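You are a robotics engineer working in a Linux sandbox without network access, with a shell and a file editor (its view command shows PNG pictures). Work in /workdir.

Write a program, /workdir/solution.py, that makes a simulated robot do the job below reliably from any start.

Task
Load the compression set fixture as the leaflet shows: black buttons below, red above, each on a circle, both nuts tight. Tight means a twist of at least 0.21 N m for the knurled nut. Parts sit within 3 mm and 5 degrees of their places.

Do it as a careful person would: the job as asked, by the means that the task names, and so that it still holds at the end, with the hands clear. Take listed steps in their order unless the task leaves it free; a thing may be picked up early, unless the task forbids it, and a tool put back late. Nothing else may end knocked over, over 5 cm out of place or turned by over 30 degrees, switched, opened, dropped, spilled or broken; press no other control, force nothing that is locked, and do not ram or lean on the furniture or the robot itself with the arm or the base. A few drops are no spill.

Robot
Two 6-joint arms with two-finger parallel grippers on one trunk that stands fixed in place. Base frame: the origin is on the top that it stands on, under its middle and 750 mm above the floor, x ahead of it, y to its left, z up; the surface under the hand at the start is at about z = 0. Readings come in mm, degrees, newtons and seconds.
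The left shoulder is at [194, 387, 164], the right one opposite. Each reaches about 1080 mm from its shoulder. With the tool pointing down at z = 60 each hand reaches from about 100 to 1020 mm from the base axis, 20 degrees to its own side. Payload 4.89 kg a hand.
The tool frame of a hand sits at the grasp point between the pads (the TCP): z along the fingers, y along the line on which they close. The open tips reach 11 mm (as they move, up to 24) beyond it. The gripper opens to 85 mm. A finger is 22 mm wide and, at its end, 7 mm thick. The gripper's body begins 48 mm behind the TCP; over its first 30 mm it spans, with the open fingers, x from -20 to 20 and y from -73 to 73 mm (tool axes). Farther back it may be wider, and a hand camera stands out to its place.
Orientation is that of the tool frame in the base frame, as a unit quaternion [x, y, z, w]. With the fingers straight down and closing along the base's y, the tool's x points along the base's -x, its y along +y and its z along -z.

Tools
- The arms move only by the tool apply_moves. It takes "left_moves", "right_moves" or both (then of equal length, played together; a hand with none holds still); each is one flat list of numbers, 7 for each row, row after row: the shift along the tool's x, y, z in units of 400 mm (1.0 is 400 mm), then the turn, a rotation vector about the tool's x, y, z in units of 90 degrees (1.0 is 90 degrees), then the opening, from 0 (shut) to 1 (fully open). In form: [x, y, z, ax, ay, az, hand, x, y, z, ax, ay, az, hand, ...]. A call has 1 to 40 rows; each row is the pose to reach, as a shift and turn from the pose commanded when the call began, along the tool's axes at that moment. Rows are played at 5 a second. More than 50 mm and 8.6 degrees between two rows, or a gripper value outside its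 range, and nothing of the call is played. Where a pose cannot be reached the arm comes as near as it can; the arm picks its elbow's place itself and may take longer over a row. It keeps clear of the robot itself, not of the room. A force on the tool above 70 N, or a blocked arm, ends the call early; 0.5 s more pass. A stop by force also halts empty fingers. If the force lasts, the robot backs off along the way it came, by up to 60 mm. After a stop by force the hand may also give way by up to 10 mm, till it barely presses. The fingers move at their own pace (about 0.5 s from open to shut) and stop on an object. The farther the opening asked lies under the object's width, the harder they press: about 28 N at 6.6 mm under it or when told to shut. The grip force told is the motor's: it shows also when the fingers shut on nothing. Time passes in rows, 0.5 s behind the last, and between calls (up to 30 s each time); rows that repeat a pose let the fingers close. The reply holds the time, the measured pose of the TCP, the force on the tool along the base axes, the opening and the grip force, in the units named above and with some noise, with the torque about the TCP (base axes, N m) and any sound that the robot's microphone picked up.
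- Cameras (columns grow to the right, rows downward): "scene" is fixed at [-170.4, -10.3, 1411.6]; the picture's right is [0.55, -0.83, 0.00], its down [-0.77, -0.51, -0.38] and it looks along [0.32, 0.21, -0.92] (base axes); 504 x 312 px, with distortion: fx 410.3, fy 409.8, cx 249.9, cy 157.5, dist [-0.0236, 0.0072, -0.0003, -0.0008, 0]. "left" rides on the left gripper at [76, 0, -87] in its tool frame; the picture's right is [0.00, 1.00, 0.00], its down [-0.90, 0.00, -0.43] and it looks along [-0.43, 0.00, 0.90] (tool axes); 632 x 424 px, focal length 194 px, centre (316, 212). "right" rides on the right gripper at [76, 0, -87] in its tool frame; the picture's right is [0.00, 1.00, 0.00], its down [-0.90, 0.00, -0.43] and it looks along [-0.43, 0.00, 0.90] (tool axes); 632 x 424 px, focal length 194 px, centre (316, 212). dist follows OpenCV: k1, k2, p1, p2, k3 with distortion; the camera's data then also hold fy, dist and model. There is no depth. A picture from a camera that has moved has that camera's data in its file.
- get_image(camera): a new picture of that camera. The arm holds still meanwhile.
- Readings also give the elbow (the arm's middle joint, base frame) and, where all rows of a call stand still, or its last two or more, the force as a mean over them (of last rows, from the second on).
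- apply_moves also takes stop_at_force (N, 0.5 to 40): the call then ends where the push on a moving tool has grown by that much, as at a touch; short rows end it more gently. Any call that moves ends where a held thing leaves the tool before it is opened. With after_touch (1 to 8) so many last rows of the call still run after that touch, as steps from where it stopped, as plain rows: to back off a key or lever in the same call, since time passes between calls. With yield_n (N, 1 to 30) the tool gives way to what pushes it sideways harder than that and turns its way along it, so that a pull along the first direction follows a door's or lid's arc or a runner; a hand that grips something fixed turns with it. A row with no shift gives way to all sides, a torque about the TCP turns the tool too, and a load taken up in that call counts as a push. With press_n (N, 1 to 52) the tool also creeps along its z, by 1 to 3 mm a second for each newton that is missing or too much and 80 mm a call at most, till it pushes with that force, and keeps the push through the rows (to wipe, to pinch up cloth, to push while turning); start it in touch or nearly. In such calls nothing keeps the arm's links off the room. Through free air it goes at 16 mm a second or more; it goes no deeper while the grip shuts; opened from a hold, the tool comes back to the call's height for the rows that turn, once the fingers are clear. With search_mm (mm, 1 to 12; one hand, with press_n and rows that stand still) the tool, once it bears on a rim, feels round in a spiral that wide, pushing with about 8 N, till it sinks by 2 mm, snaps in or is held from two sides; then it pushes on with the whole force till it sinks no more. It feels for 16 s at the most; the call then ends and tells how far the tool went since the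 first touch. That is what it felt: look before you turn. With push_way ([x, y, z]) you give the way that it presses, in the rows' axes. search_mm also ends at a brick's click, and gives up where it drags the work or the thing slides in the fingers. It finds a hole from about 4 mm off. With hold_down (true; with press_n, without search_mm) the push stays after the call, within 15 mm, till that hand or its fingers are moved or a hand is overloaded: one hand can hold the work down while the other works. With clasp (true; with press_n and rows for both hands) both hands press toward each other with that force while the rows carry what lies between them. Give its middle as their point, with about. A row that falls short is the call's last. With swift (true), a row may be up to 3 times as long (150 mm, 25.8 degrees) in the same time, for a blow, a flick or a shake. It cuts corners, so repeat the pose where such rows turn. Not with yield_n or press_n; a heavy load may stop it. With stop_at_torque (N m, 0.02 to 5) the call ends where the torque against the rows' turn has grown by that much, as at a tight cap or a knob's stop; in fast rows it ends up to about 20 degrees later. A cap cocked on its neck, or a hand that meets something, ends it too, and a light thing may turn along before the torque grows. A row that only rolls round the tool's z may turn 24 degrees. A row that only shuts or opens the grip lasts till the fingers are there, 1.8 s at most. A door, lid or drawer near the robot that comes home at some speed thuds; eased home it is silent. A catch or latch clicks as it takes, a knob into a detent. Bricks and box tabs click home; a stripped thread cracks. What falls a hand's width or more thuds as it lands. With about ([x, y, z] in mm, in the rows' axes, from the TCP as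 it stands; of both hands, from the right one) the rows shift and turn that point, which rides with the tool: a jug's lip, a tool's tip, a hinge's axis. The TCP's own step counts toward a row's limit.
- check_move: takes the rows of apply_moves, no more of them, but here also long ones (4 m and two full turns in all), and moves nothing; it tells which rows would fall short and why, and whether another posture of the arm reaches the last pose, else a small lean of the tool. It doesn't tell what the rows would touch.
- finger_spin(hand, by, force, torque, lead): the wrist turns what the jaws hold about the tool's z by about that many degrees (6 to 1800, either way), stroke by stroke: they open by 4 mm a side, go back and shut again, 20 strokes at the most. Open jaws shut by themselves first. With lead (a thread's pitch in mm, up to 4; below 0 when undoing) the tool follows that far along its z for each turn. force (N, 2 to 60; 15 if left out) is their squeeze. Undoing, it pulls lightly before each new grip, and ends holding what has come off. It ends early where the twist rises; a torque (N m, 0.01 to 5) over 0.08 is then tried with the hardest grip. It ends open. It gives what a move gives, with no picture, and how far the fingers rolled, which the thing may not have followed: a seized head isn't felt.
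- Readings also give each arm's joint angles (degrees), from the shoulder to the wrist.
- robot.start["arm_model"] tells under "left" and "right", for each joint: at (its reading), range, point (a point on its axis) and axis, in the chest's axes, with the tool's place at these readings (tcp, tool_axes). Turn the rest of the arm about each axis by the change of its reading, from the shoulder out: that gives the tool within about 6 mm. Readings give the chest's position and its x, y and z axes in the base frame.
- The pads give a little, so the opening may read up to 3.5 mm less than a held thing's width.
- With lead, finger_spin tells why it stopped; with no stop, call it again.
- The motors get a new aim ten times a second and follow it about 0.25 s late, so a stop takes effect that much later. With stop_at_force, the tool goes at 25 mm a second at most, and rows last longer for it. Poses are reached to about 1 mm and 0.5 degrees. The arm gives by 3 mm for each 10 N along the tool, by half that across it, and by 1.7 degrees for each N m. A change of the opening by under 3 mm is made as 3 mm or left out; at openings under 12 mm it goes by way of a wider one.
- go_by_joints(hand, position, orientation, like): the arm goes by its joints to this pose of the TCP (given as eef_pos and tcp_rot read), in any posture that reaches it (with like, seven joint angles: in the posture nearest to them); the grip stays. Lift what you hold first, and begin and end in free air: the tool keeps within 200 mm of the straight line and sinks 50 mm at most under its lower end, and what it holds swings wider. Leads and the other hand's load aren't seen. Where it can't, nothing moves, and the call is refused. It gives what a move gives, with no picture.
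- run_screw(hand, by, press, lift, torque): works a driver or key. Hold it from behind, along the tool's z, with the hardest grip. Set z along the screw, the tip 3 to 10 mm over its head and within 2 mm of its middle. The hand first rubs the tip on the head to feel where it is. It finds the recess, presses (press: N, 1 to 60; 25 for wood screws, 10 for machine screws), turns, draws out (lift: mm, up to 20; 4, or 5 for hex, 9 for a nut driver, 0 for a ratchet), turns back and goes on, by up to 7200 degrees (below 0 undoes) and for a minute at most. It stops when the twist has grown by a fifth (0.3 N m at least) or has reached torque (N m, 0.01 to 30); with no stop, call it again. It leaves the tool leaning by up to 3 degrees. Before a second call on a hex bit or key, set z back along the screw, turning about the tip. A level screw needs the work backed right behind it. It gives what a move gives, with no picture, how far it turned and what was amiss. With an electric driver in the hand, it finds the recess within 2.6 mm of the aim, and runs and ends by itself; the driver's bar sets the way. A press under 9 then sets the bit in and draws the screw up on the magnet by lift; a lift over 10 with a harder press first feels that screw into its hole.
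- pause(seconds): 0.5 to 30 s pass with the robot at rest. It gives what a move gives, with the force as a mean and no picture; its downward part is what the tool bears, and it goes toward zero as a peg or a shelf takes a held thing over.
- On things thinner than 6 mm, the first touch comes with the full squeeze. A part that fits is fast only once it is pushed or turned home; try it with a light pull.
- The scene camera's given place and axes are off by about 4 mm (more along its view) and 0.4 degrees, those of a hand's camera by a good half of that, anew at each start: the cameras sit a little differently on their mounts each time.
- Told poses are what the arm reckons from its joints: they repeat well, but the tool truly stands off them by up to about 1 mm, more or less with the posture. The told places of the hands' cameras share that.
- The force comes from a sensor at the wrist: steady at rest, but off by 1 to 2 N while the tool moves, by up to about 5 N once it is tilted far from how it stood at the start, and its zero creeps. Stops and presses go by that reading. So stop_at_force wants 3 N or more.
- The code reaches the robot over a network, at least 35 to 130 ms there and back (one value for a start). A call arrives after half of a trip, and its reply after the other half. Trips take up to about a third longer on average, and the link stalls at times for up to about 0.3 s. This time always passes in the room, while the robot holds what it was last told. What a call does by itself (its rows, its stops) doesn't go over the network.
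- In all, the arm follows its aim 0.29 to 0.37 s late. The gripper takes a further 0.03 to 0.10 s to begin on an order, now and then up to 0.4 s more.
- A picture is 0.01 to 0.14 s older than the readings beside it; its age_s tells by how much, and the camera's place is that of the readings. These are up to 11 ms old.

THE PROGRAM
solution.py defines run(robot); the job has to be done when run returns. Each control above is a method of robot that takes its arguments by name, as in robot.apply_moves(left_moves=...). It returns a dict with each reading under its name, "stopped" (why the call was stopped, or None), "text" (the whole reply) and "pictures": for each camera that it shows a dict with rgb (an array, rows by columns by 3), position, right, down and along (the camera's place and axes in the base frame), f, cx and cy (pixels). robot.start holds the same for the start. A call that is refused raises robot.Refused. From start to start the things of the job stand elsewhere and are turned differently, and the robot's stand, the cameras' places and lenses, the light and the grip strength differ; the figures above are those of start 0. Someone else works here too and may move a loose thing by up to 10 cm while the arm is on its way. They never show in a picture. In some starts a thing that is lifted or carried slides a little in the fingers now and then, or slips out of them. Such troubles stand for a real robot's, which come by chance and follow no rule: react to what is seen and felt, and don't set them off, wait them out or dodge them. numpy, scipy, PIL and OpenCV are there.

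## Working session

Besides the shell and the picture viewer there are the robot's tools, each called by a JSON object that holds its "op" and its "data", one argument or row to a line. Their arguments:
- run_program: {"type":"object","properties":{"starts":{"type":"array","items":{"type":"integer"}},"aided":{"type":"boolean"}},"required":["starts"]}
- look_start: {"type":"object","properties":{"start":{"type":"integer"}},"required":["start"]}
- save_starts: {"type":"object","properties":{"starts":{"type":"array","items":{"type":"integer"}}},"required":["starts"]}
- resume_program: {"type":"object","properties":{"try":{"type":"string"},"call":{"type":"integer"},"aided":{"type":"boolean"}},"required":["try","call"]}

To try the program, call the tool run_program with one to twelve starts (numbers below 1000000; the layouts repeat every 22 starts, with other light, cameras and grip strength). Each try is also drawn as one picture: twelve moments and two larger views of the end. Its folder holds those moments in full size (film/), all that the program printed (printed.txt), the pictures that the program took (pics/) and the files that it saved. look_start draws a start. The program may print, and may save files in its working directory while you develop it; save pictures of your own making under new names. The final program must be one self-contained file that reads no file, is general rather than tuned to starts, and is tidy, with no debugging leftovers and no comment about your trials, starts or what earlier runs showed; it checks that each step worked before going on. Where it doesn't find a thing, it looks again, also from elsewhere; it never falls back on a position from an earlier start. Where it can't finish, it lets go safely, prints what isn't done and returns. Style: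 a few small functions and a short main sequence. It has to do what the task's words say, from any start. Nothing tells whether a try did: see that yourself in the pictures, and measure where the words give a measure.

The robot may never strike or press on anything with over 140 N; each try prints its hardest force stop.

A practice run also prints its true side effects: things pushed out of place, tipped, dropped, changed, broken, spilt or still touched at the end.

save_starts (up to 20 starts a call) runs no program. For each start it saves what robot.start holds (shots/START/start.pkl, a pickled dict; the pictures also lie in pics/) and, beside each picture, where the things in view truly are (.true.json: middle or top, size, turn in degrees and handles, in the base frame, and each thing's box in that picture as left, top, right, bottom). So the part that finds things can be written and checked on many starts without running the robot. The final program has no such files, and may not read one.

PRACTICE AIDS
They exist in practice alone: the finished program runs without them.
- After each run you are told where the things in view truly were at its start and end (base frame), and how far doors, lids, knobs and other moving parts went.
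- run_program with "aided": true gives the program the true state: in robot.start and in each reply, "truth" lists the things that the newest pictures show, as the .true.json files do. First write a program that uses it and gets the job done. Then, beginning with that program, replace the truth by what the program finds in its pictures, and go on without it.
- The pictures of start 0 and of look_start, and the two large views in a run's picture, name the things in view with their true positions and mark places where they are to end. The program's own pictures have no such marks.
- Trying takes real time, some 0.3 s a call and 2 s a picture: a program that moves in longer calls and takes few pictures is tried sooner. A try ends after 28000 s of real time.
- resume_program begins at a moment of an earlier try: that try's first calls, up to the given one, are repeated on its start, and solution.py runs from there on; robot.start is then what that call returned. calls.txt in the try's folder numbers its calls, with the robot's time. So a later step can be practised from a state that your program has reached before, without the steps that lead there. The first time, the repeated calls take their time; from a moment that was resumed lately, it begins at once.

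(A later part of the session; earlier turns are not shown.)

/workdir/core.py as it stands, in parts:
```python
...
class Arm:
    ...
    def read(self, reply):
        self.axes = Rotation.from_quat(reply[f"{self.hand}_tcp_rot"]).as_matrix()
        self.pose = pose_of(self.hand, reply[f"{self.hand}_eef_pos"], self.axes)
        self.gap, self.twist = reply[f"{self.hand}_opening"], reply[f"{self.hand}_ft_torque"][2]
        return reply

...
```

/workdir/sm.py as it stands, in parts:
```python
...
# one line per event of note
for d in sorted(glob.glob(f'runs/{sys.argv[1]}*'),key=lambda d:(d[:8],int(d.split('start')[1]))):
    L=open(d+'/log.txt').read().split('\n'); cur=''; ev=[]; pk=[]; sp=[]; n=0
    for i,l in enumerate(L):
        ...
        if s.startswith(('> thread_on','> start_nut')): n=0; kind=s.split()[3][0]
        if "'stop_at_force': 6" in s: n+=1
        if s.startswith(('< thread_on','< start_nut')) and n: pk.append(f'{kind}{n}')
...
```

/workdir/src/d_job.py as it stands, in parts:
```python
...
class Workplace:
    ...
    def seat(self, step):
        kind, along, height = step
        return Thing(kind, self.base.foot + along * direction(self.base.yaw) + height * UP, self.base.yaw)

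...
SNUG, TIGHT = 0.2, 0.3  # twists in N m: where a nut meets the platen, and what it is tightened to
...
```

View /workdir/runs/017_start30/film.png

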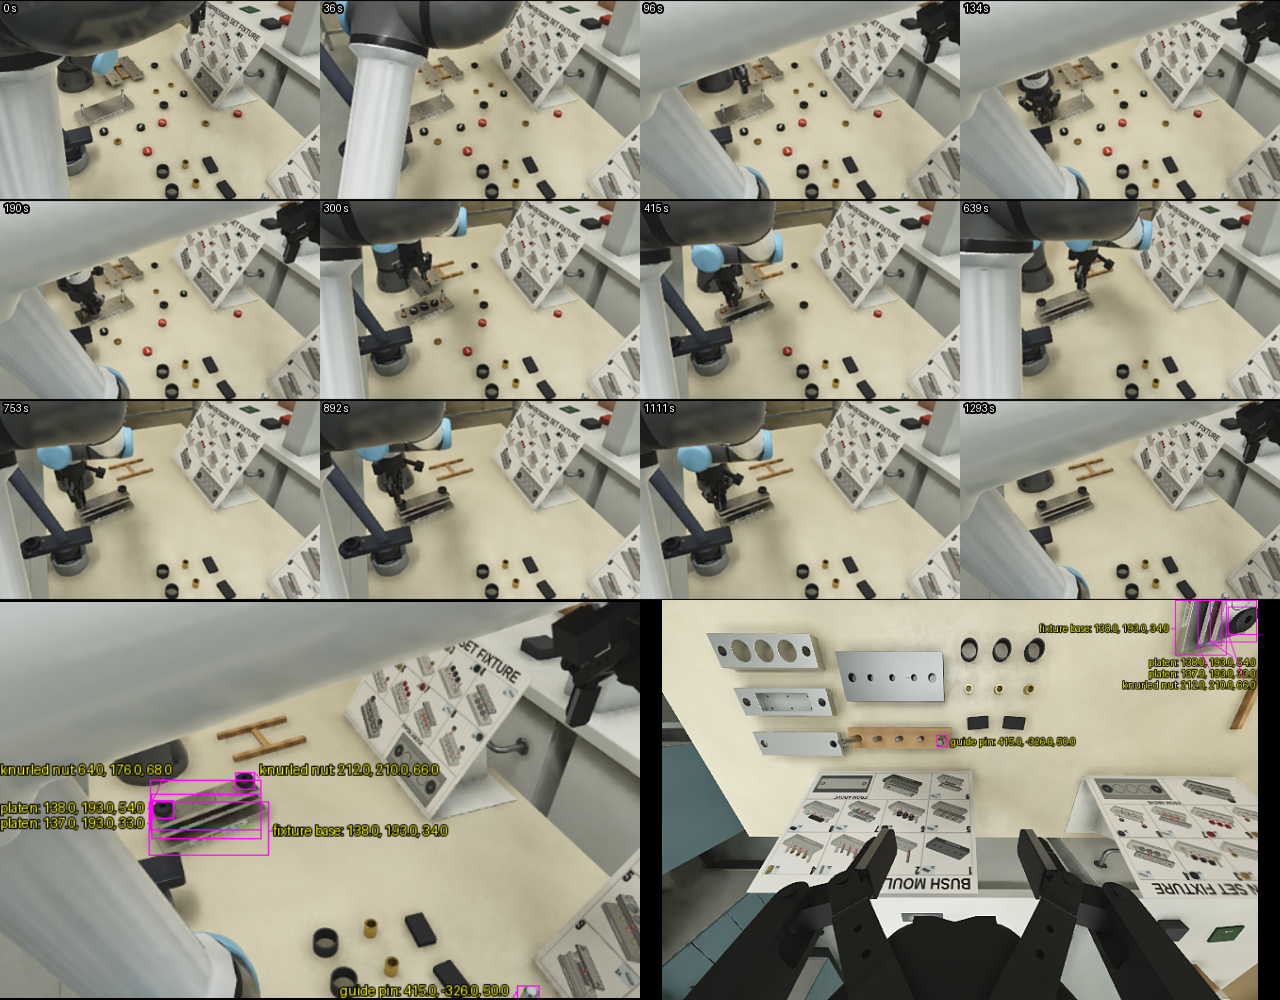

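```bash
cd /workdir; cat > lg.py <<'E'
import sys,re,glob
# lg.py RUN from to : compact log lines
L=open(glob.glob(f'runs/{sys.argv[1]}*')[0]+'/log.txt').read().split('\n')
for i in range(int(sys.argv[2])-1,min(int(sys.argv[3]),len(L))):
    s=re.sub(r' +',' ',L[i].strip())
    for a,b in(("'stop_at_force': ","F"),("'stop_at_torque': ","Q"),("stopped in row","STOP"),(" (left hand)",""),(" (right hand)",""),("the torque against the turn grew by as much as was asked","torque"),(", ",",")): s=s.replace(a,b)
    print(i+1,s[:int(sys.argv[4]) if len(sys.argv)>4 else 170])
E
grep -n "> spin\|< spin" runs/017_start30/log.txt | head -20; python3 lg.py 017_start30 760 930
```

```text
677:> spin  nut[211.97 211.53  66.  ]y12.9 False
694:< spin (False,1050)
695:> spin  nut[ 63.82 177.55  66.  ]y12.9 False
712:< spin (False,1050)
713:> spin  nut[211.27 211.45  61.62]y12.9 False
730:< spin (False,1050)
731:> spin  nut[ 63.4  177.43  61.62]y12.9 False
768:< spin (False,936.25)
769:> spin  nut[211.21 211.18  57.25]y12.9 False
826:< spin (False,809.43)
827:> spin  nut[ 63.02 177.2   57.72]y12.9 False
924:< spin (False,710.25)
925:> spin  nut[211.71 210.45  53.88]y12.9 False
932:> spin  nut[211.71 210.45  53.88]y12.9 False
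939:> spin  nut[211.71 210.45  53.88]y12.9 False
946:> spin  nut[211.71 210.45  53.88]y12.9 False
953:> spin  nut[211.71 210.45  53.88]y12.9 False
960:> spin  nut[211.71 210.45  53.88]y12.9 False
967:> spin  nut[211.71 210.45  53.88]y12.9 False
974:> spin  nut[211.71 210.45  53.88]y12.9 False
760 #487 t975 r3 [62.4,177.4,86.7] [131. -0.6 -0.1] F [4.4,6.3,-0.9] T [-0.03,-0.02,0.11] w 31.7 19.7
761 #488 t976 r3 [62.4,177.5,86.8] [128.9 -0.6 -0.1] F [3.2,10.0,-1.0] T [0.16,-0.03,0.12] w 31.7 19.5
762 #489 t978 r3 [62.7,177.1,86.8] [126.7 -0.6 -0.2] F [5.6,8.3,-0.5] T [0.15,-0.09,0.06] w 31.7 19.4
763 < nip_up False
764 #490 t980 r4 [62.8,177.2,86.6] [126.7 -0.6 -0.2] F [0.0,-0.3,-0.7] T [0.03,0.0,0.01] w 42.9 0.0
765 #491 t982 r8 [60.8,174.9,86.9] [162.8 -0.3 0.2] F [-0.4,-0.1,-0.9] T [0.0,-0.04,0.01] w 42.9 0.0
766 #492 t984 r4 [60.8,174.9,86.9] [162.8 -0.3 0.2] F [-0.4,-0.1,-0.7] T [0.0,-0.04,0.01] w 54.1 0.1
767 #493 t985 r4 [62.0,174.8,166.7] [162.8 -0.3 0.2] F [-0.6,-0.1,-1.2] T [-0.01,-0.07,0.02] w 54.1 0.0
768 < spin (False,936.25)
769 > spin nut[211.21 211.18 57.25]y12.9 False
770 > hover right list8
771 #495 t988 r7 [211.4,211.4,161.8] [162.8 -0.3 0.2] F [-0.2,-0.5,-1.0] T [0.04,-0.03,0.02] w 42.9 0.0
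772 < hover [211.21 211.18 82.22 162.92 0. 0. ]
773 #496 pic 83 ([138.0,193.0,34.0],13.0) ([212.0,211.0,66.0],119.0) ([64.0,176.0,68.0],47.0)
774 > stroke_angle right nut[211.71 210.45 57.25]y12.9 [211.71 210.45 85.72 162.92 0. 0. ] -> 150
775 #501 t990 r4 [210.9,210.8,111.4] [163.3 0.2 0.1] F [-0.4,-0.4,-0.6] T [0.05,-0.05,0.02] w 42.9 0.0
776 #502 t992 r8 {F8} [211.9,210.3,85.8] [162.8 -0.3 -0.4] F [-0.4,-0.4,-0.4] T [0.03,-0.05,0.02] w 42.9 0.1
777 #503 t1001 r40 {Q0.2} [211.8,210.7,85.9] [162.9 0.4 0.2] F [-0.2,0.1,-1.0] T [-0.04,0.0,0.01] w 42.9 0.0
778 #504 t1010 r40 {Q0.2} [211.8,210.6,85.4] [163.3 -0.2 0.3] F [0.0,-0.1,-1.0] T [-0.01,-0.01,0.01] w 42.9 0.0
779 #505 t1012 r40 {Q0.2} [211.8,210.5,83.8] [162.6 -0.2 -0.1] F [-0.4,1.2,-0.8] T [-0.11,0.0,-0.08] w 31.2 18.3 STOP 3: the torque grew by the amount asked
780 > nip_up right nut[211.71 210.45 56. ]y12.9 149.72 0.02
781 #506 t1013 r4 [211.8,210.5,83.7] [162.9 -0.2 -0.1] F [-0.6,0.5,-1.0] T [0.18,-0.1,0.08] w 30.7 18.9
782 #507 t1016 r3 [211.8,210.5,83.6] [161.4 -0.2 -0.1] F [0.6,0.4,-1.3] T [-0.1,0.09,0.3] w 31.2 18.7
783 #508 t1017 r3 [211.6,210.6,83.7] [158.8 -0.2 0. ] F [-0.2,0.6,-3.3] T [0.05,0.02,0.31] w 31.7 19.3
784 #509 t1018 r3 [211.5,210.5,83.7] [156.7 -0.2 -0.4] F [0.1,0.7,-4.4] T [-0.02,0.04,0.31] w 31.7 20.0
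785 #510 t1020 r3 [212.0,210.4,83.6] [155. -0.4 -0. ] F [-0.4,0.9,-3.6] T [0.03,0.02,0.31] w 31.7 19.7
786 #511 t1021 r3 [212.0,210.4,83.7] [152.8 -0.3 0.1] F [0.4,-0.1,-2.5] T [-0.17,0.11,0.24] w 32.0 20.3
787 #512 t1022 r3 [211.9,210.5,83.7] [150.8 -0.3 0.1] F [0.5,1.2,-4.2] T [-0.05,0.05,0.23] w 32.0 20.1
788 #513 t1024 r3 [211.8,210.4,83.8] [148.6 0.1 -0.1] F [-0.1,-1.0,-2.5] T [0.12,-0.02,0.21] w 32.0 20.3
789 #514 t1025 r3 [211.9,210.4,83.8] [147.4 -0.4 -0. ] F [0.6,0.1,-0.4] T [0.08,0.03,0.17] w 32.0 20.5
790 #515 t1026 r3 [211.9,210.3,83.7] [144.4 -0.4 -0.1] F [0.1,-0.5,-0.5] T [0.0,0.01,0.11] w 31.7 20.5
791 #516 t1028 r3 [211.8,210.4,83.7] [143. 0.2 -0.2] F [0.0,0.3,-0.6] T [-0.07,0.0,0.13] w 31.7 19.9
792 #517 t1029 r3 [211.8,210.4,83.6] [141. -0.4 -0.2] F [-0.2,-0.3,-0.3] T [-0.15,0.05,0.11] w 31.7 19.8
793 #518 t1030 r3 [211.8,210.4,83.6] [138.6 -0.4 -0.1] F [-0.2,0.0,-0.5] T [0.15,-0.04,0.0] w 31.2 18.8
794 #519 t1031 r3 [211.8,210.4,83.7] [137.1 -0.4 0. ] F [-0.8,-0.7,0.0] T [-0.01,-0.04,0.07] w 31.2 19.2
795 #520 t1033 r3 [211.9,210.4,83.7] [135.1 0.3 -0.1] F [-0.4,-2.0,-0.7] T [-0.19,0.0,0.21] w 30.7 18.6
796 #521 t1034 r3 [211.7,210.5,83.7] [133.3 -0.3 -0. ] F [1.4,-4.4,-1.0] T [-0.06,-0.01,0.32] w 30.7 18.5
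797 < nip_up False
798 #522 t1037 r4 [211.6,210.6,82.6] [132.8 -0.3 -0. ] F [0.4,0.3,-0.5] T [-0.05,0.06,0.02] w 41.1 0.1
799 #523 t1039 r7 [212.0,210.7,83.6] [162.1 -0.4 -0.3] F [0.1,-0.2,-0.3] T [0.01,0.02,0.02] w 41.1 0.0
800 #524 t1048 r40 {Q0.2} [211.2,211.0,84.1] [163.1 -0.1 0.1] F [-0.2,-0.3,-1.0] T [0.03,-0.03,0.0] w 41.6 0.0
801 #525 t1050 r40 {Q0.2} [212.0,210.1,83.6] [162.6 -0.1 0.1] F [1.0,-0.1,-0.9] T [0.03,0.06,-0.06] w 31.2 19.1 STOP 4: the torque grew by the amount asked
802 > nip_up right nut[211.71 210.45 55.25]y12.9 149.70 0.02
803 #526 t1051 r4 [212.0,210.1,83.5] [162.9 -0.1 0. ] F [1.3,-1.7,-1.2] T [0.18,-0.04,0.02] w 30.7 18.6
804 #527 t1054 r3 [211.7,210.2,83.5] [161.4 -0.1 0.1] F [-1.3,1.0,-0.9] T [-0.06,0.02,0.28] w 31.2 18.1
805 #528 t1055 r3 [212.3,209.9,83.5] [158.8 -0.1 0.1] F [-1.9,1.4,-4.3] T [0.1,-0.03,0.25] w 31.7 19.2
806 #529 t1056 r3 [212.4,209.9,83.5] [157. 0. 0.1] F [2.3,-0.7,-3.7] T [-0.09,-0.05,0.31] w 31.7 19.9
807 #530 t1058 r3 [211.9,210.0,83.5] [154.7 -0.1 -0.1] F [3.0,-0.1,-4.9] T [-0.07,-0.06,0.19] w 31.7 20.1
808 #531 t1059 r3 [211.6,210.2,83.5] [152.9 -0.1 -0.1] F [-0.4,0.9,-3.8] T [-0.09,0.07,0.23] w 32.0 19.6
809 #532 t1060 r3 [211.7,210.1,83.6] [150.8 -0.3 -0.1] F [0.0,0.3,-4.6] T [0.05,-0.09,0.19] w 32.0 20.3
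810 #533 t1062 r3 [211.6,210.2,83.6] [148.9 -0.2 0.1] F [-0.1,0.6,-2.2] T [0.02,-0.06,0.21] w 32.0 20.2
811 #534 t1063 r3 [212.0,210.0,83.6] [146.8 0.1 0.1] F [-0.7,0.6,-0.2] T [-0.03,0.06,0.13] w 32.0 20.6
812 #535 t1064 r3 [212.1,210.0,83.5] [145. -0.3 0.2] F [0.5,0.3,-1.3] T [-0.13,0.08,0.15] w 31.7 20.5
813 #536 t1066 r3 [211.9,209.9,83.5] [143. 0. -0.3] F [-0.3,0.9,-1.0] T [-0.1,-0.07,0.15] w 31.7 20.0
814 #537 t1067 r3 [212.0,209.9,83.4] [140.7 -0.4 0. ] F [-0.7,0.0,-0.5] T [-0.05,-0.1,0.13] w 31.7 19.4
815 #538 t1068 r3 [211.9,210.0,83.5] [138.7 0.1 -0.1] F [0.4,1.1,-0.6] T [-0.19,0.06,0.09] w 31.2 19.3
816 #539 t1070 r3 [212.0,210.0,83.5] [136.9 -0.3 0.1] F [0.4,0.5,-0.5] T [-0.1,0.05,0.07] w 31.2 18.6
817 #540 t1071 r3 [212.0,209.9,83.6] [135.2 0.3 0. ] F [0.9,0.0,-0.6] T [0.01,-0.03,0.19] w 30.7 18.2
818 #541 t1072 r3 [211.8,210.2,83.6] [133.1 -0.3 0.2] F [2.8,-0.9,-0.4] T [0.01,0.0,0.22] w 30.7 19.2
819 < nip_up False
820 #542 t1075 r4 [211.4,210.5,82.7] [132.6 -0.2 0.2] F [-0.6,-0.1,-0.6] T [-0.02,-0.07,0.02] w 41.1 0.1
821 #543 t1077 r7 [211.4,210.5,83.2] [162.4 -0.2 0.3] F [0.1,0.3,-0.2] T [-0.05,0.01,0.0] w 41.1 0.0
822 #544 t1086 r40 {Q0.2} [211.3,210.4,83.7] [162.9 -0.3 -0.3] F [-0.6,0.1,-0.9] T [-0.02,-0.07,0.0] w 41.6 0.1
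823 #545 t1095 r40 {Q0.2} [212.1,210.7,82.3] [163.2 0.2 -0.1] F [-0.9,0.1,-0.3] T [-0.03,-0.12,0.01] w 41.6 0.1
824 #546 t1097 r4 [212.1,210.7,82.3] [163.2 0.2 -0.1] F [-0.5,0.3,-0.5] T [-0.05,-0.07,0.01] w 52.5 0.0
825 #547 t1098 r4 [211.9,210.7,163.4] [163.2 0.2 -0.1] F [0.8,-0.2,-0.8] T [-0.01,0.11,-0.01] w 52.5 0.1
826 < spin (False,809.43)
827 > spin nut[ 63.02 177.2 57.72]y12.9 False
828 > hover right list8
829 #549 t1101 r7 [62.8,177.2,162.4] [162.8 -0.1 0.4] F [0.1,0.3,-0.5] T [-0.05,0.03,0.01] w 43.7 0.1
830 < hover [ 63.02 177.2 82.69 162.92 0. 0. ]
831 #550 pic 84 ([138.0,193.0,34.0],13.0) ([212.0,210.0,66.0],119.0) ([64.0,176.0,68.0],48.0)
832 > stroke_angle right nut[ 63.1 176.36 57.72]y12.9 [ 63.1 176.36 86.19 162.92 0. 0. ] -> 150
833 #555 t1103 r4 [63.4,176.5,111.8] [162.8 -0.1 -0.2] F [0.0,0.0,-0.5] T [-0.03,0.0,0.01] w 43.7 0.1
834 #556 t1105 r8 {F8} [63.5,176.9,87.1] [163.2 -0. -0.1] F [-0.6,0.2,-0.1] T [-0.05,-0.08,0.03] w 43.7 0.2
835 #557 t1107 r40 {Q0.2} [62.7,176.6,85.5] [148.3 0.4 0.1] F [0.0,-0.1,-0.3] T [0.02,-0.05,-0.05] w 31.2 17.7 STOP 5: the torque grew by the amount asked
836 > nip_up right nut[ 63.1 176.36 57.72]y12.9 135.40 0.03
837 #558 t1109 r4 [62.7,176.6,85.5] [148.5 0.4 0.2] F [-0.1,-0.2,-0.7] T [0.0,-0.09,-0.01] w 31.2 17.1
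838 #559 t1110 r3 [62.6,176.7,85.4] [147.1 0.4 0.1] F [-0.7,0.7,-0.6] T [-0.1,0.03,0.22] w 31.2 17.5
839 #560 t1111 r3 [62.7,176.7,85.3] [144.6 0.4 0.1] F [0.5,0.1,-0.1] T [-0.04,0.08,0.24] w 31.7 17.4
840 #561 t1114 r3 [62.8,176.8,85.3] [142.3 0.6 0.4] F [0.2,0.2,-3.5] T [0.09,-0.07,0.2] w 31.7 18.4
841 #562 t1115 r3 [62.8,176.9,85.3] [140.7 0.6 0.4] F [-0.1,0.7,-3.5] T [-0.02,0.02,0.23] w 31.7 18.5
842 #563 t1116 r3 [62.8,176.7,85.4] [138.8 -0.1 0. ] F [1.3,3.3,-4.1] T [0.09,-0.01,0.25] w 31.7 18.3
843 #564 t1118 r3 [62.9,176.8,85.5] [136.4 0.4 0.2] F [0.9,3.0,-4.2] T [0.1,-0.01,0.21] w 32.0 19.3
844 #565 t1119 r3 [63.0,176.7,85.5] [134.6 0.4 -0. ] F [1.6,2.9,-4.9] T [0.04,0.01,0.22] w 32.0 18.8
845 #566 t1120 r3 [62.8,177.1,85.6] [132.4 0.7 0.4] F [3.2,3.9,-4.3] T [0.06,-0.05,0.2] w 32.0 18.7
846 #567 t1122 r3 [63.0,176.7,85.8] [130.5 0.6 0.1] F [2.6,5.3,-5.2] T [0.09,-0.01,0.2] w 32.0 19.3
847 #568 t1123 r3 [62.9,177.1,85.8] [128.7 0.4 0.3] F [3.4,1.8,0.1] T [0.12,-0.06,0.18] w 32.0 19.0
848 #569 t1124 r3 [63.1,176.7,85.9] [126.8 0.3 -0. ] F [2.2,5.1,-0.6] T [0.02,-0.09,0.15] w 31.7 18.6
849 #570 t1126 r3 [62.9,177.1,85.9] [124.8 0.3 0.1] F [3.8,5.1,-0.7] T [0.05,-0.03,0.15] w 31.7 18.0
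850 #571 t1127 r3 [63.0,177.1,85.9] [122.4 0.5 0.1] F [2.0,8.0,-1.0] T [0.11,-0.15,0.05] w 31.2 18.4
851 #572 t1128 r3 [62.9,177.2,86.1] [120.6 0.3 0.3] F [5.0,6.9,-0.6] T [0.01,-0.12,0.09] w 31.2 17.6
852 #573 t1129 r3 [63.0,177.0,86.1] [118.9 0.3 0.3] F [4.8,4.5,0.4] T [0.13,-0.16,0.13] w 30.7 16.8
853 < nip_up False
854 #574 t1132 r4 [63.1,177.0,84.7] [118.9 0.7 0.7] F [-0.4,0.1,-0.6] T [-0.04,-0.04,0.02] w 41.6 0.0
855 #575 t1135 r9 [61.5,174.4,83.2] [162.6 0.6 0.6] F [-0.2,-0.5,-0.5] T [0.04,-0.04,0.02] w 41.6 0.0
856 #576 t1144 r40 {Q0.2} [62.6,176.4,86.0] [163.2 0. 0. ] F [-0.3,0.1,-0.8] T [-0.04,-0.05,0.0] w 41.6 0.0
857 #577 t1146 r40 {Q0.2} [63.4,175.8,85.4] [160.8 0. 0.1] F [0.7,0.6,-0.5] T [-0.15,0.1,-0.16] w 32.0 18.6 STOP 4: the torque grew by the amount asked
858 > nip_up right nut[ 63.1 176.36 56.92]y12.9 147.86 0.03
859 #578 t1147 r4 [63.4,175.8,85.4] [161.1 0. 0.1] F [1.3,-0.1,-0.5] T [-0.08,0.0,-0.03] w 32.0 18.6
860 #579 t1148 r3 [63.3,175.8,85.3] [159.3 0. 0.1] F [-0.3,1.1,-0.7] T [-0.08,0.0,0.16] w 32.0 18.1
861 #580 t1150 r3 [63.3,175.8,85.3] [157.2 0. 0.1] F [0.2,0.5,-0.4] T [-0.11,0.03,0.17] w 31.7 19.0
862 #581 t1152 r3 [63.3,175.8,85.3] [155.2 0. 0.1] F [-0.1,0.7,-0.9] T [-0.1,0.0,0.12] w 31.7 17.8
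863 #582 t1153 r3 [63.2,175.9,85.4] [153.1 0. 0.1] F [-0.1,0.6,-3.5] T [-0.03,-0.03,0.12] w 31.7 17.7
864 #583 t1155 r3 [63.2,175.9,85.4] [151.2 0. 0.1] F [-0.5,0.3,-0.8] T [-0.07,-0.04,0.06] w 31.2 17.3
865 #584 t1156 r3 [63.5,175.8,85.4] [149.1 -0.1 0.1] F [-2.7,1.3,-1.5] T [-0.06,-0.01,0.14] w 30.7 16.5
866 #585 t1157 r3 [63.6,175.7,85.5] [147.4 -0.1 0.1] F [0.3,-0.4,-0.5] T [0.04,-0.01,0.16] w 30.7 16.9
867 #586 t1159 r3 [63.4,175.8,85.5] [145.3 -0.3 -0. ] F [0.7,3.9,-0.2] T [-0.02,0.0,0.23] w 30.7 16.8
868 #587 t1160 r3 [63.2,175.9,85.5] [143. 0.1 0.1] F [0.9,3.2,-1.1] T [-0.03,0.0,0.27] w 31.2 16.9
869 #588 t1161 r3 [63.2,175.9,85.5] [141.2 0.3 0. ] F [0.2,2.6,-0.6] T [-0.02,-0.01,0.23] w 31.2 17.2
870 #589 t1163 r3 [63.1,176.0,85.5] [138.9 0.1 -0. ] F [0.7,3.7,-0.3] T [0.02,0.0,0.21] w 31.7 18.0
871 #590 t1164 r3 [63.3,175.9,85.4] [137.2 -0.1 0.3] F [1.6,2.0,-0.4] T [0.14,-0.12,0.24] w 31.7 17.5
872 #591 t1165 r3 [63.3,175.9,85.3] [135.2 0. 0. ] F [1.5,6.4,0.1] T [0.11,-0.18,0.23] w 31.7 17.8
873 #592 t1167 r3 [63.5,175.8,85.3] [133.2 0.2 0.1] F [1.6,5.8,-0.3] T [0.1,-0.14,0.23] w 31.7 18.3
874 #593 t1168 r3 [63.1,176.0,85.2] [130.9 -0. -0.1] F [3.8,6.7,-1.2] T [0.04,-0.01,0.21] w 32.0 18.3
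875 < nip_up False
876 #594 t1171 r4 [63.2,176.5,84.2] [131. 0.2 0.3] F [0.0,-0.2,-0.6] T [-0.02,0.01,0.01] w 43.2 0.1
877 #595 t1173 r7 [62.0,174.4,84.7] [162.5 -0.1 0.4] F [0.1,0.5,-0.4] T [-0.1,0.02,0.01] w 43.2 0.2
878 #596 t1182 r40 {Q0.2} [63.4,176.3,84.9] [163.1 0.1 -0.1] F [-0.5,-0.2,-0.6] T [0.01,-0.07,0.01] w 43.2 0.2
879 #597 t1185 r40 {Q0.2} [62.5,177.0,85.0] [137.9 0.3 0. ] F [-0.8,0.0,-0.5] T [-0.01,-0.11,-0.08] w 31.2 18.0 STOP 7: the torque grew by the amount asked
880 > nip_up right nut[ 63.1 176.36 56.16]y12.9 124.99 0.03
881 #598 t1187 r4 [62.4,176.9,84.9] [138.4 0. 0.1] F [0.7,1.5,-0.3] T [-0.07,0.11,0.0] w 31.2 17.7
882 #599 t1188 r3 [62.4,177.0,84.9] [136.8 0. 0.1] F [-0.3,-0.5,-0.1] T [0.06,-0.1,0.27] w 31.2 18.0
883 #600 t1189 r3 [62.5,177.1,84.9] [134.5 0.2 0.1] F [-1.1,-0.1,-0.4] T [0.05,-0.24,0.21] w 31.2 18.1
884 #601 t1191 r3 [62.5,177.1,84.9] [132.8 0. 0.1] F [-0.5,-0.3,-0.3] T [0.04,-0.06,0.18] w 31.7 18.0
885 #602 t1192 r3 [62.6,177.0,84.8] [130.5 0. 0. ] F [1.1,3.2,-0.9] T [0.03,-0.07,0.24] w 31.7 18.9
886 #603 t1193 r3 [62.9,176.9,84.8] [128.2 0.2 0.2] F [0.9,2.8,-0.3] T [0.07,-0.13,0.22] w 31.7 19.1
887 #604 t1195 r3 [62.8,177.1,84.9] [126.4 -0.2 0.2] F [2.7,-0.7,0.2] T [0.05,-0.25,0.15] w 31.7 19.0
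888 #605 t1196 r3 [62.5,177.5,84.8] [124.6 -0.2 0.1] F [3.8,3.6,0.1] T [0.01,-0.04,0.2] w 32.0 19.1
889 #606 t1197 r3 [62.6,177.4,84.8] [122.8 0.4 -0.1] F [3.9,2.2,-0.2] T [0.0,-0.03,0.2] w 32.0 19.1
890 #607 t1199 r3 [63.0,176.9,84.8] [120.4 -0.2 -0.1] F [3.6,6.2,-0.8] T [0.05,-0.09,0.17] w 32.0 18.5
891 #608 t1200 r3 [62.8,177.3,84.8] [118.7 0.2 0.1] F [5.0,5.2,-0.9] T [0.11,-0.1,0.19] w 32.0 19.2
892 #609 t1201 r3 [62.6,177.8,84.8] [116.4 -0.1 0.1] F [5.4,6.2,-0.4] T [0.04,-0.05,0.14] w 31.7 19.2
893 #610 t1202 r3 [62.8,177.5,84.9] [114.5 0. 0. ] F [6.7,7.4,-0.9] T [0.12,-0.12,0.14] w 31.7 19.1
894 #611 t1204 r3 [63.1,177.0,85.2] [112.6 -0.1 0.2] F [6.5,7.8,-0.6] T [0.13,-0.2,0.12] w 31.7 18.8
895 #612 t1205 r3 [63.1,177.0,85.2] [110.6 0.1 0.1] F [8.5,7.4,-0.4] T [0.08,-0.11,0.03] w 31.2 18.0
896 #613 t1206 r3 [63.0,177.2,85.2] [108.6 0.1 -0.1] F [9.2,7.3,-0.8] T [0.08,-0.07,0.08] w 31.2 17.9
897 < nip_up False
898 #614 t1209 r4 [63.2,177.3,85.2] [108.6 0.1 -0.1] F [-0.3,-0.1,-0.7] T [-0.01,-0.05,0.01] w 42.4 0.0
899 #615 t1211 r10 [59.8,175.0,84.2] [162.8 -0.2 0.7] F [-0.3,0.4,-0.3] T [-0.08,-0.04,0.01] w 42.4 0.0
900 #616 t1220 r40 {Q0.2} [62.4,176.5,84.3] [163.1 -0.1 -0.2] F [0.1,-0.2,-0.7] T [-0.02,0.01,0.02] w 42.9 0.0
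901 #617 t1226 r40 {Q0.2} [63.8,176.5,83.9] [61.8 0. -0.3] F [-0.5,0.1,0.3] T [-0.01,0.0,-0.17] w 32.0 21.2 STOP 16: the torque grew by the amount asked
902 > nip_up right nut[ 63.1 176.36 55.31]y12.9 48.93 0.03
903 #618 t1227 r4 [63.8,176.5,83.9] [62.4 0. -0.3] F [-1.4,0.6,-0.3] T [0.03,-0.1,0.04] w 32.0 20.5
904 #619 t1228 r3 [63.8,176.5,83.9] [60.8 0. -0.3] F [0.3,-0.7,0.4] T [-0.04,-0.04,0.13] w 32.0 20.9
905 #620 t1230 r3 [63.9,176.5,83.9] [58.3 0. -0.3] F [0.3,0.3,-0.6] T [-0.06,0.04,0.18] w 32.0 20.9
906 #621 t1231 r3 [63.9,176.5,83.9] [56.8 0.1 -0.2] F [-0.2,0.1,0.1] T [-0.06,-0.04,0.2] w 32.0 20.4
907 #622 t1232 r3 [64.0,176.5,83.8] [54.6 0.1 -0.2] F [0.0,-0.4,-0.1] T [0.05,0.01,0.15] w 32.0 21.1
908 #623 t1234 r3 [64.0,176.5,83.8] [52.6 -0. -0.3] F [0.2,0.1,-0.3] T [0.03,0.19,0.12] w 31.7 20.4
909 #624 t1235 r3 [63.7,176.1,83.8] [50.6 -0. -0.3] F [-0.5,1.2,-0.6] T [-0.09,0.0,0.14] w 31.7 20.3
910 #625 t1236 r3 [63.7,176.1,83.7] [48.7 -0. -0.3] F [-0.3,0.4,-0.1] T [-0.07,-0.01,0.14] w 31.7 20.0
911 #626 t1239 r3 [63.7,176.0,83.8] [46.6 -0. -0.3] F [-0.4,-0.6,-0.6] T [-0.04,-0.02,-0.04] w 31.2 19.2
912 #627 t1240 r3 [64.0,176.3,83.8] [44.9 0.1 -0.2] F [-0.1,-3.4,-0.4] T [-0.01,0.1,-0.03] w 31.2 19.4
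913 #628 t1241 r3 [63.9,176.3,83.9] [43.1 -0. -0.5] F [2.2,-2.6,-0.6] T [0.05,0.1,0.19] w 30.7 18.5
914 #629 t1243 r3 [64.5,176.5,84.1] [40.9 -0. -0.3] F [3.3,-2.5,-0.7] T [0.05,0.1,0.2] w 30.7 18.5
915 #630 t1244 r3 [64.4,176.5,84.1] [39. -0.1 -0.1] F [6.2,-0.3,-0.5] T [0.02,-0.01,0.23] w 30.7 19.0
916 #631 t1245 r3 [64.1,176.2,84.1] [36.8 -0.4 -0.4] F [4.8,-0.6,-0.7] T [-0.02,-0.1,0.23] w 31.2 18.5
917 #632 t1247 r3 [64.0,176.1,84.1] [35.2 0.1 -0.4] F [5.1,-1.8,-0.6] T [-0.02,-0.13,0.25] w 31.2 19.0
918 #633 t1248 r3 [63.8,175.7,84.0] [33. 0.1 -0.2] F [6.0,-0.3,-0.4] T [0.01,-0.06,0.28] w 31.2 19.3
919 < nip_up False
920 #634 t1251 r4 [64.0,175.7,82.9] [32.5 0.3 0.2] F [-0.1,0.2,-0.4] T [-0.05,-0.04,0.01] w 42.4 0.0
921 #635 t1256 r19 [60.9,177.5,83.4] [162.5 0.6 0.3] F [0.0,0.2,-1.0] T [-0.05,0.01,0.0] w 42.4 0.1
922 #636 t1257 r4 [60.9,177.5,83.3] [162.4 0.6 0.3] F [-0.1,0.3,-0.9] T [-0.06,-0.01,0.0] w 53.6 0.1
923 #637 t1259 r4 [59.9,178.2,163.4] [162.5 0.5 0.4] F [-0.4,0.3,-0.5] T [-0.06,-0.05,0.0] w 53.6 0.1
924 < spin (False,710.25)
925 > spin nut[211.71 210.45 53.88]y12.9 False
926 !! TROUBLE a nut cannot be reached
927 > regroup
928 #638 t1261 r4 [60.0,178.3,163.3] [162.5 0.5 0.4] F [-0.4,-0.1,-0.4] T [-0.01,-0.06,-0.01] w 64.7 0.1
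929 #639 t1262 r3 [60.0,178.3,170.4] [162.5 0.5 0.4] F [-0.5,-0.5,-0.2] T [0.05,-0.08,-0.01] w 64.7 0.1
930 #640 pic 85 ([138.0,193.0,34.0],13.0) ([212.0,210.0,66.0],120.0) ([64.0,176.0,68.0],23.0)
```

```bash
cd /workdir
for f in runs/*/log.txt; do echo -n "$f "; grep -oE " w (2[0-9]|3[0-2]|4[89])\.[0-9] [0-9]+\.[0-9]" $f | awk '$3>8{k=int($2/4); s[k]+=$3; n[k]++} END{for(k in s) printf "w%d:%.1f ", k*4, s[k]/n[k]; print ""}'; done; grep -n "finger_spin" runs/012_start0/log.txt | cut -c1-420 | tail -8
```

```text
runs/007_start0/log.txt w20:27.3 w24:22.8 
runs/009_start0/log.txt w20:27.0 w24:25.0 w28:26.7 w48:25.8 
runs/009_start10/log.txt w20:29.0 w24:29.0 w28:21.9 w48:33.5 
runs/009_start16/log.txt w20:23.7 w24:21.7 w32:28.0 
runs/009_start2/log.txt w20:31.2 w24:30.3 w28:30.6 
runs/009_start21/log.txt w20:19.5 w24:17.4 w28:15.5 
runs/009_start5/log.txt 
runs/012_start0/log.txt w20:27.2 w24:25.8 w28:27.0 w48:27.6 
runs/012_start1/log.txt w20:31.2 w24:30.4 
runs/014_start0/log.txt w28:27.2 
runs/015_start0/log.txt w28:26.9 
runs/017_start23/log.txt w20:22.4 w24:21.8 w28:22.0 
runs/017_start30/log.txt w20:18.9 w24:14.2 w28:18.0 w32:19.7 w48:21.5 
685:  #424 t773 finger_spin {'hand': 'right', 'by': 1700, 'lead': 1.5, 'torque': 0.3} [289.7, 320.5, 89.5] [-89.4   0.2  -0.9] F [-0.4, 0.2, -0.9] T [-0.01, -0.05, 0.01] w 48.0 0.0 fingers rolled: 1050.0 strokes: 7
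695:  #431 t850 finger_spin {'hand': 'right', 'by': 1700, 'lead': 1.5, 'torque': 0.3} [289.7, 168.9, 89.9] [-94.6  -0.8   0.2] F [-0.6, -0.4, -0.8] T [0.07, -0.09, -0.01] w 47.2 0.0 fingers rolled: 1040.0 strokes: 7
705:  #438 t926 finger_spin {'hand': 'right', 'by': 1700, 'lead': 1.5, 'torque': 0.3} [289.4, 320.5, 87.1] [-83.8   0.1  -0.4] F [-0.3, -0.1, -0.5] T [0.04, -0.03, 0.01] w 47.2 0.0 fingers rolled: 1030.0 strokes: 7
715:  #445 t1010 finger_spin {'hand': 'right', 'by': 1700, 'lead': 1.5, 'torque': 0.3} [289.2, 168.8, 86.6] [95.5  0.3  0.3] F [-0.4, 0.1, -0.5] T [0.0, -0.09, 0.01] w 48.4 0.0 fingers rolled: 901.0 strokes: 8 stopped: the twist at the wrist rose to the torque asked for
725:  #452 t1030 finger_spin {'hand': 'right', 'by': 1700, 'lead': 1.5, 'torque': 0.3} [289.0, 321.3, 85.9] [90.3  0.3  0. ] F [-0.5, 0.1, -0.5] T [0.01, -0.09, 0.01] w 48.0 0.1 fingers rolled: 0.0 strokes: 2 stopped: the twist at the wrist rose to the torque asked for
735:  #459 t1051 finger_spin {'hand': 'right', 'by': 1700, 'lead': 1.5, 'torque': 0.3} [289.6, 169.5, 86.7] [63.8 -0.1  0.2] F [0.0, 0.2, -0.2] T [-0.01, -0.02, 0.02] w 47.5 0.0 fingers rolled: 8.0 strokes: 2 stopped: the twist at the wrist rose to the torque asked for
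```

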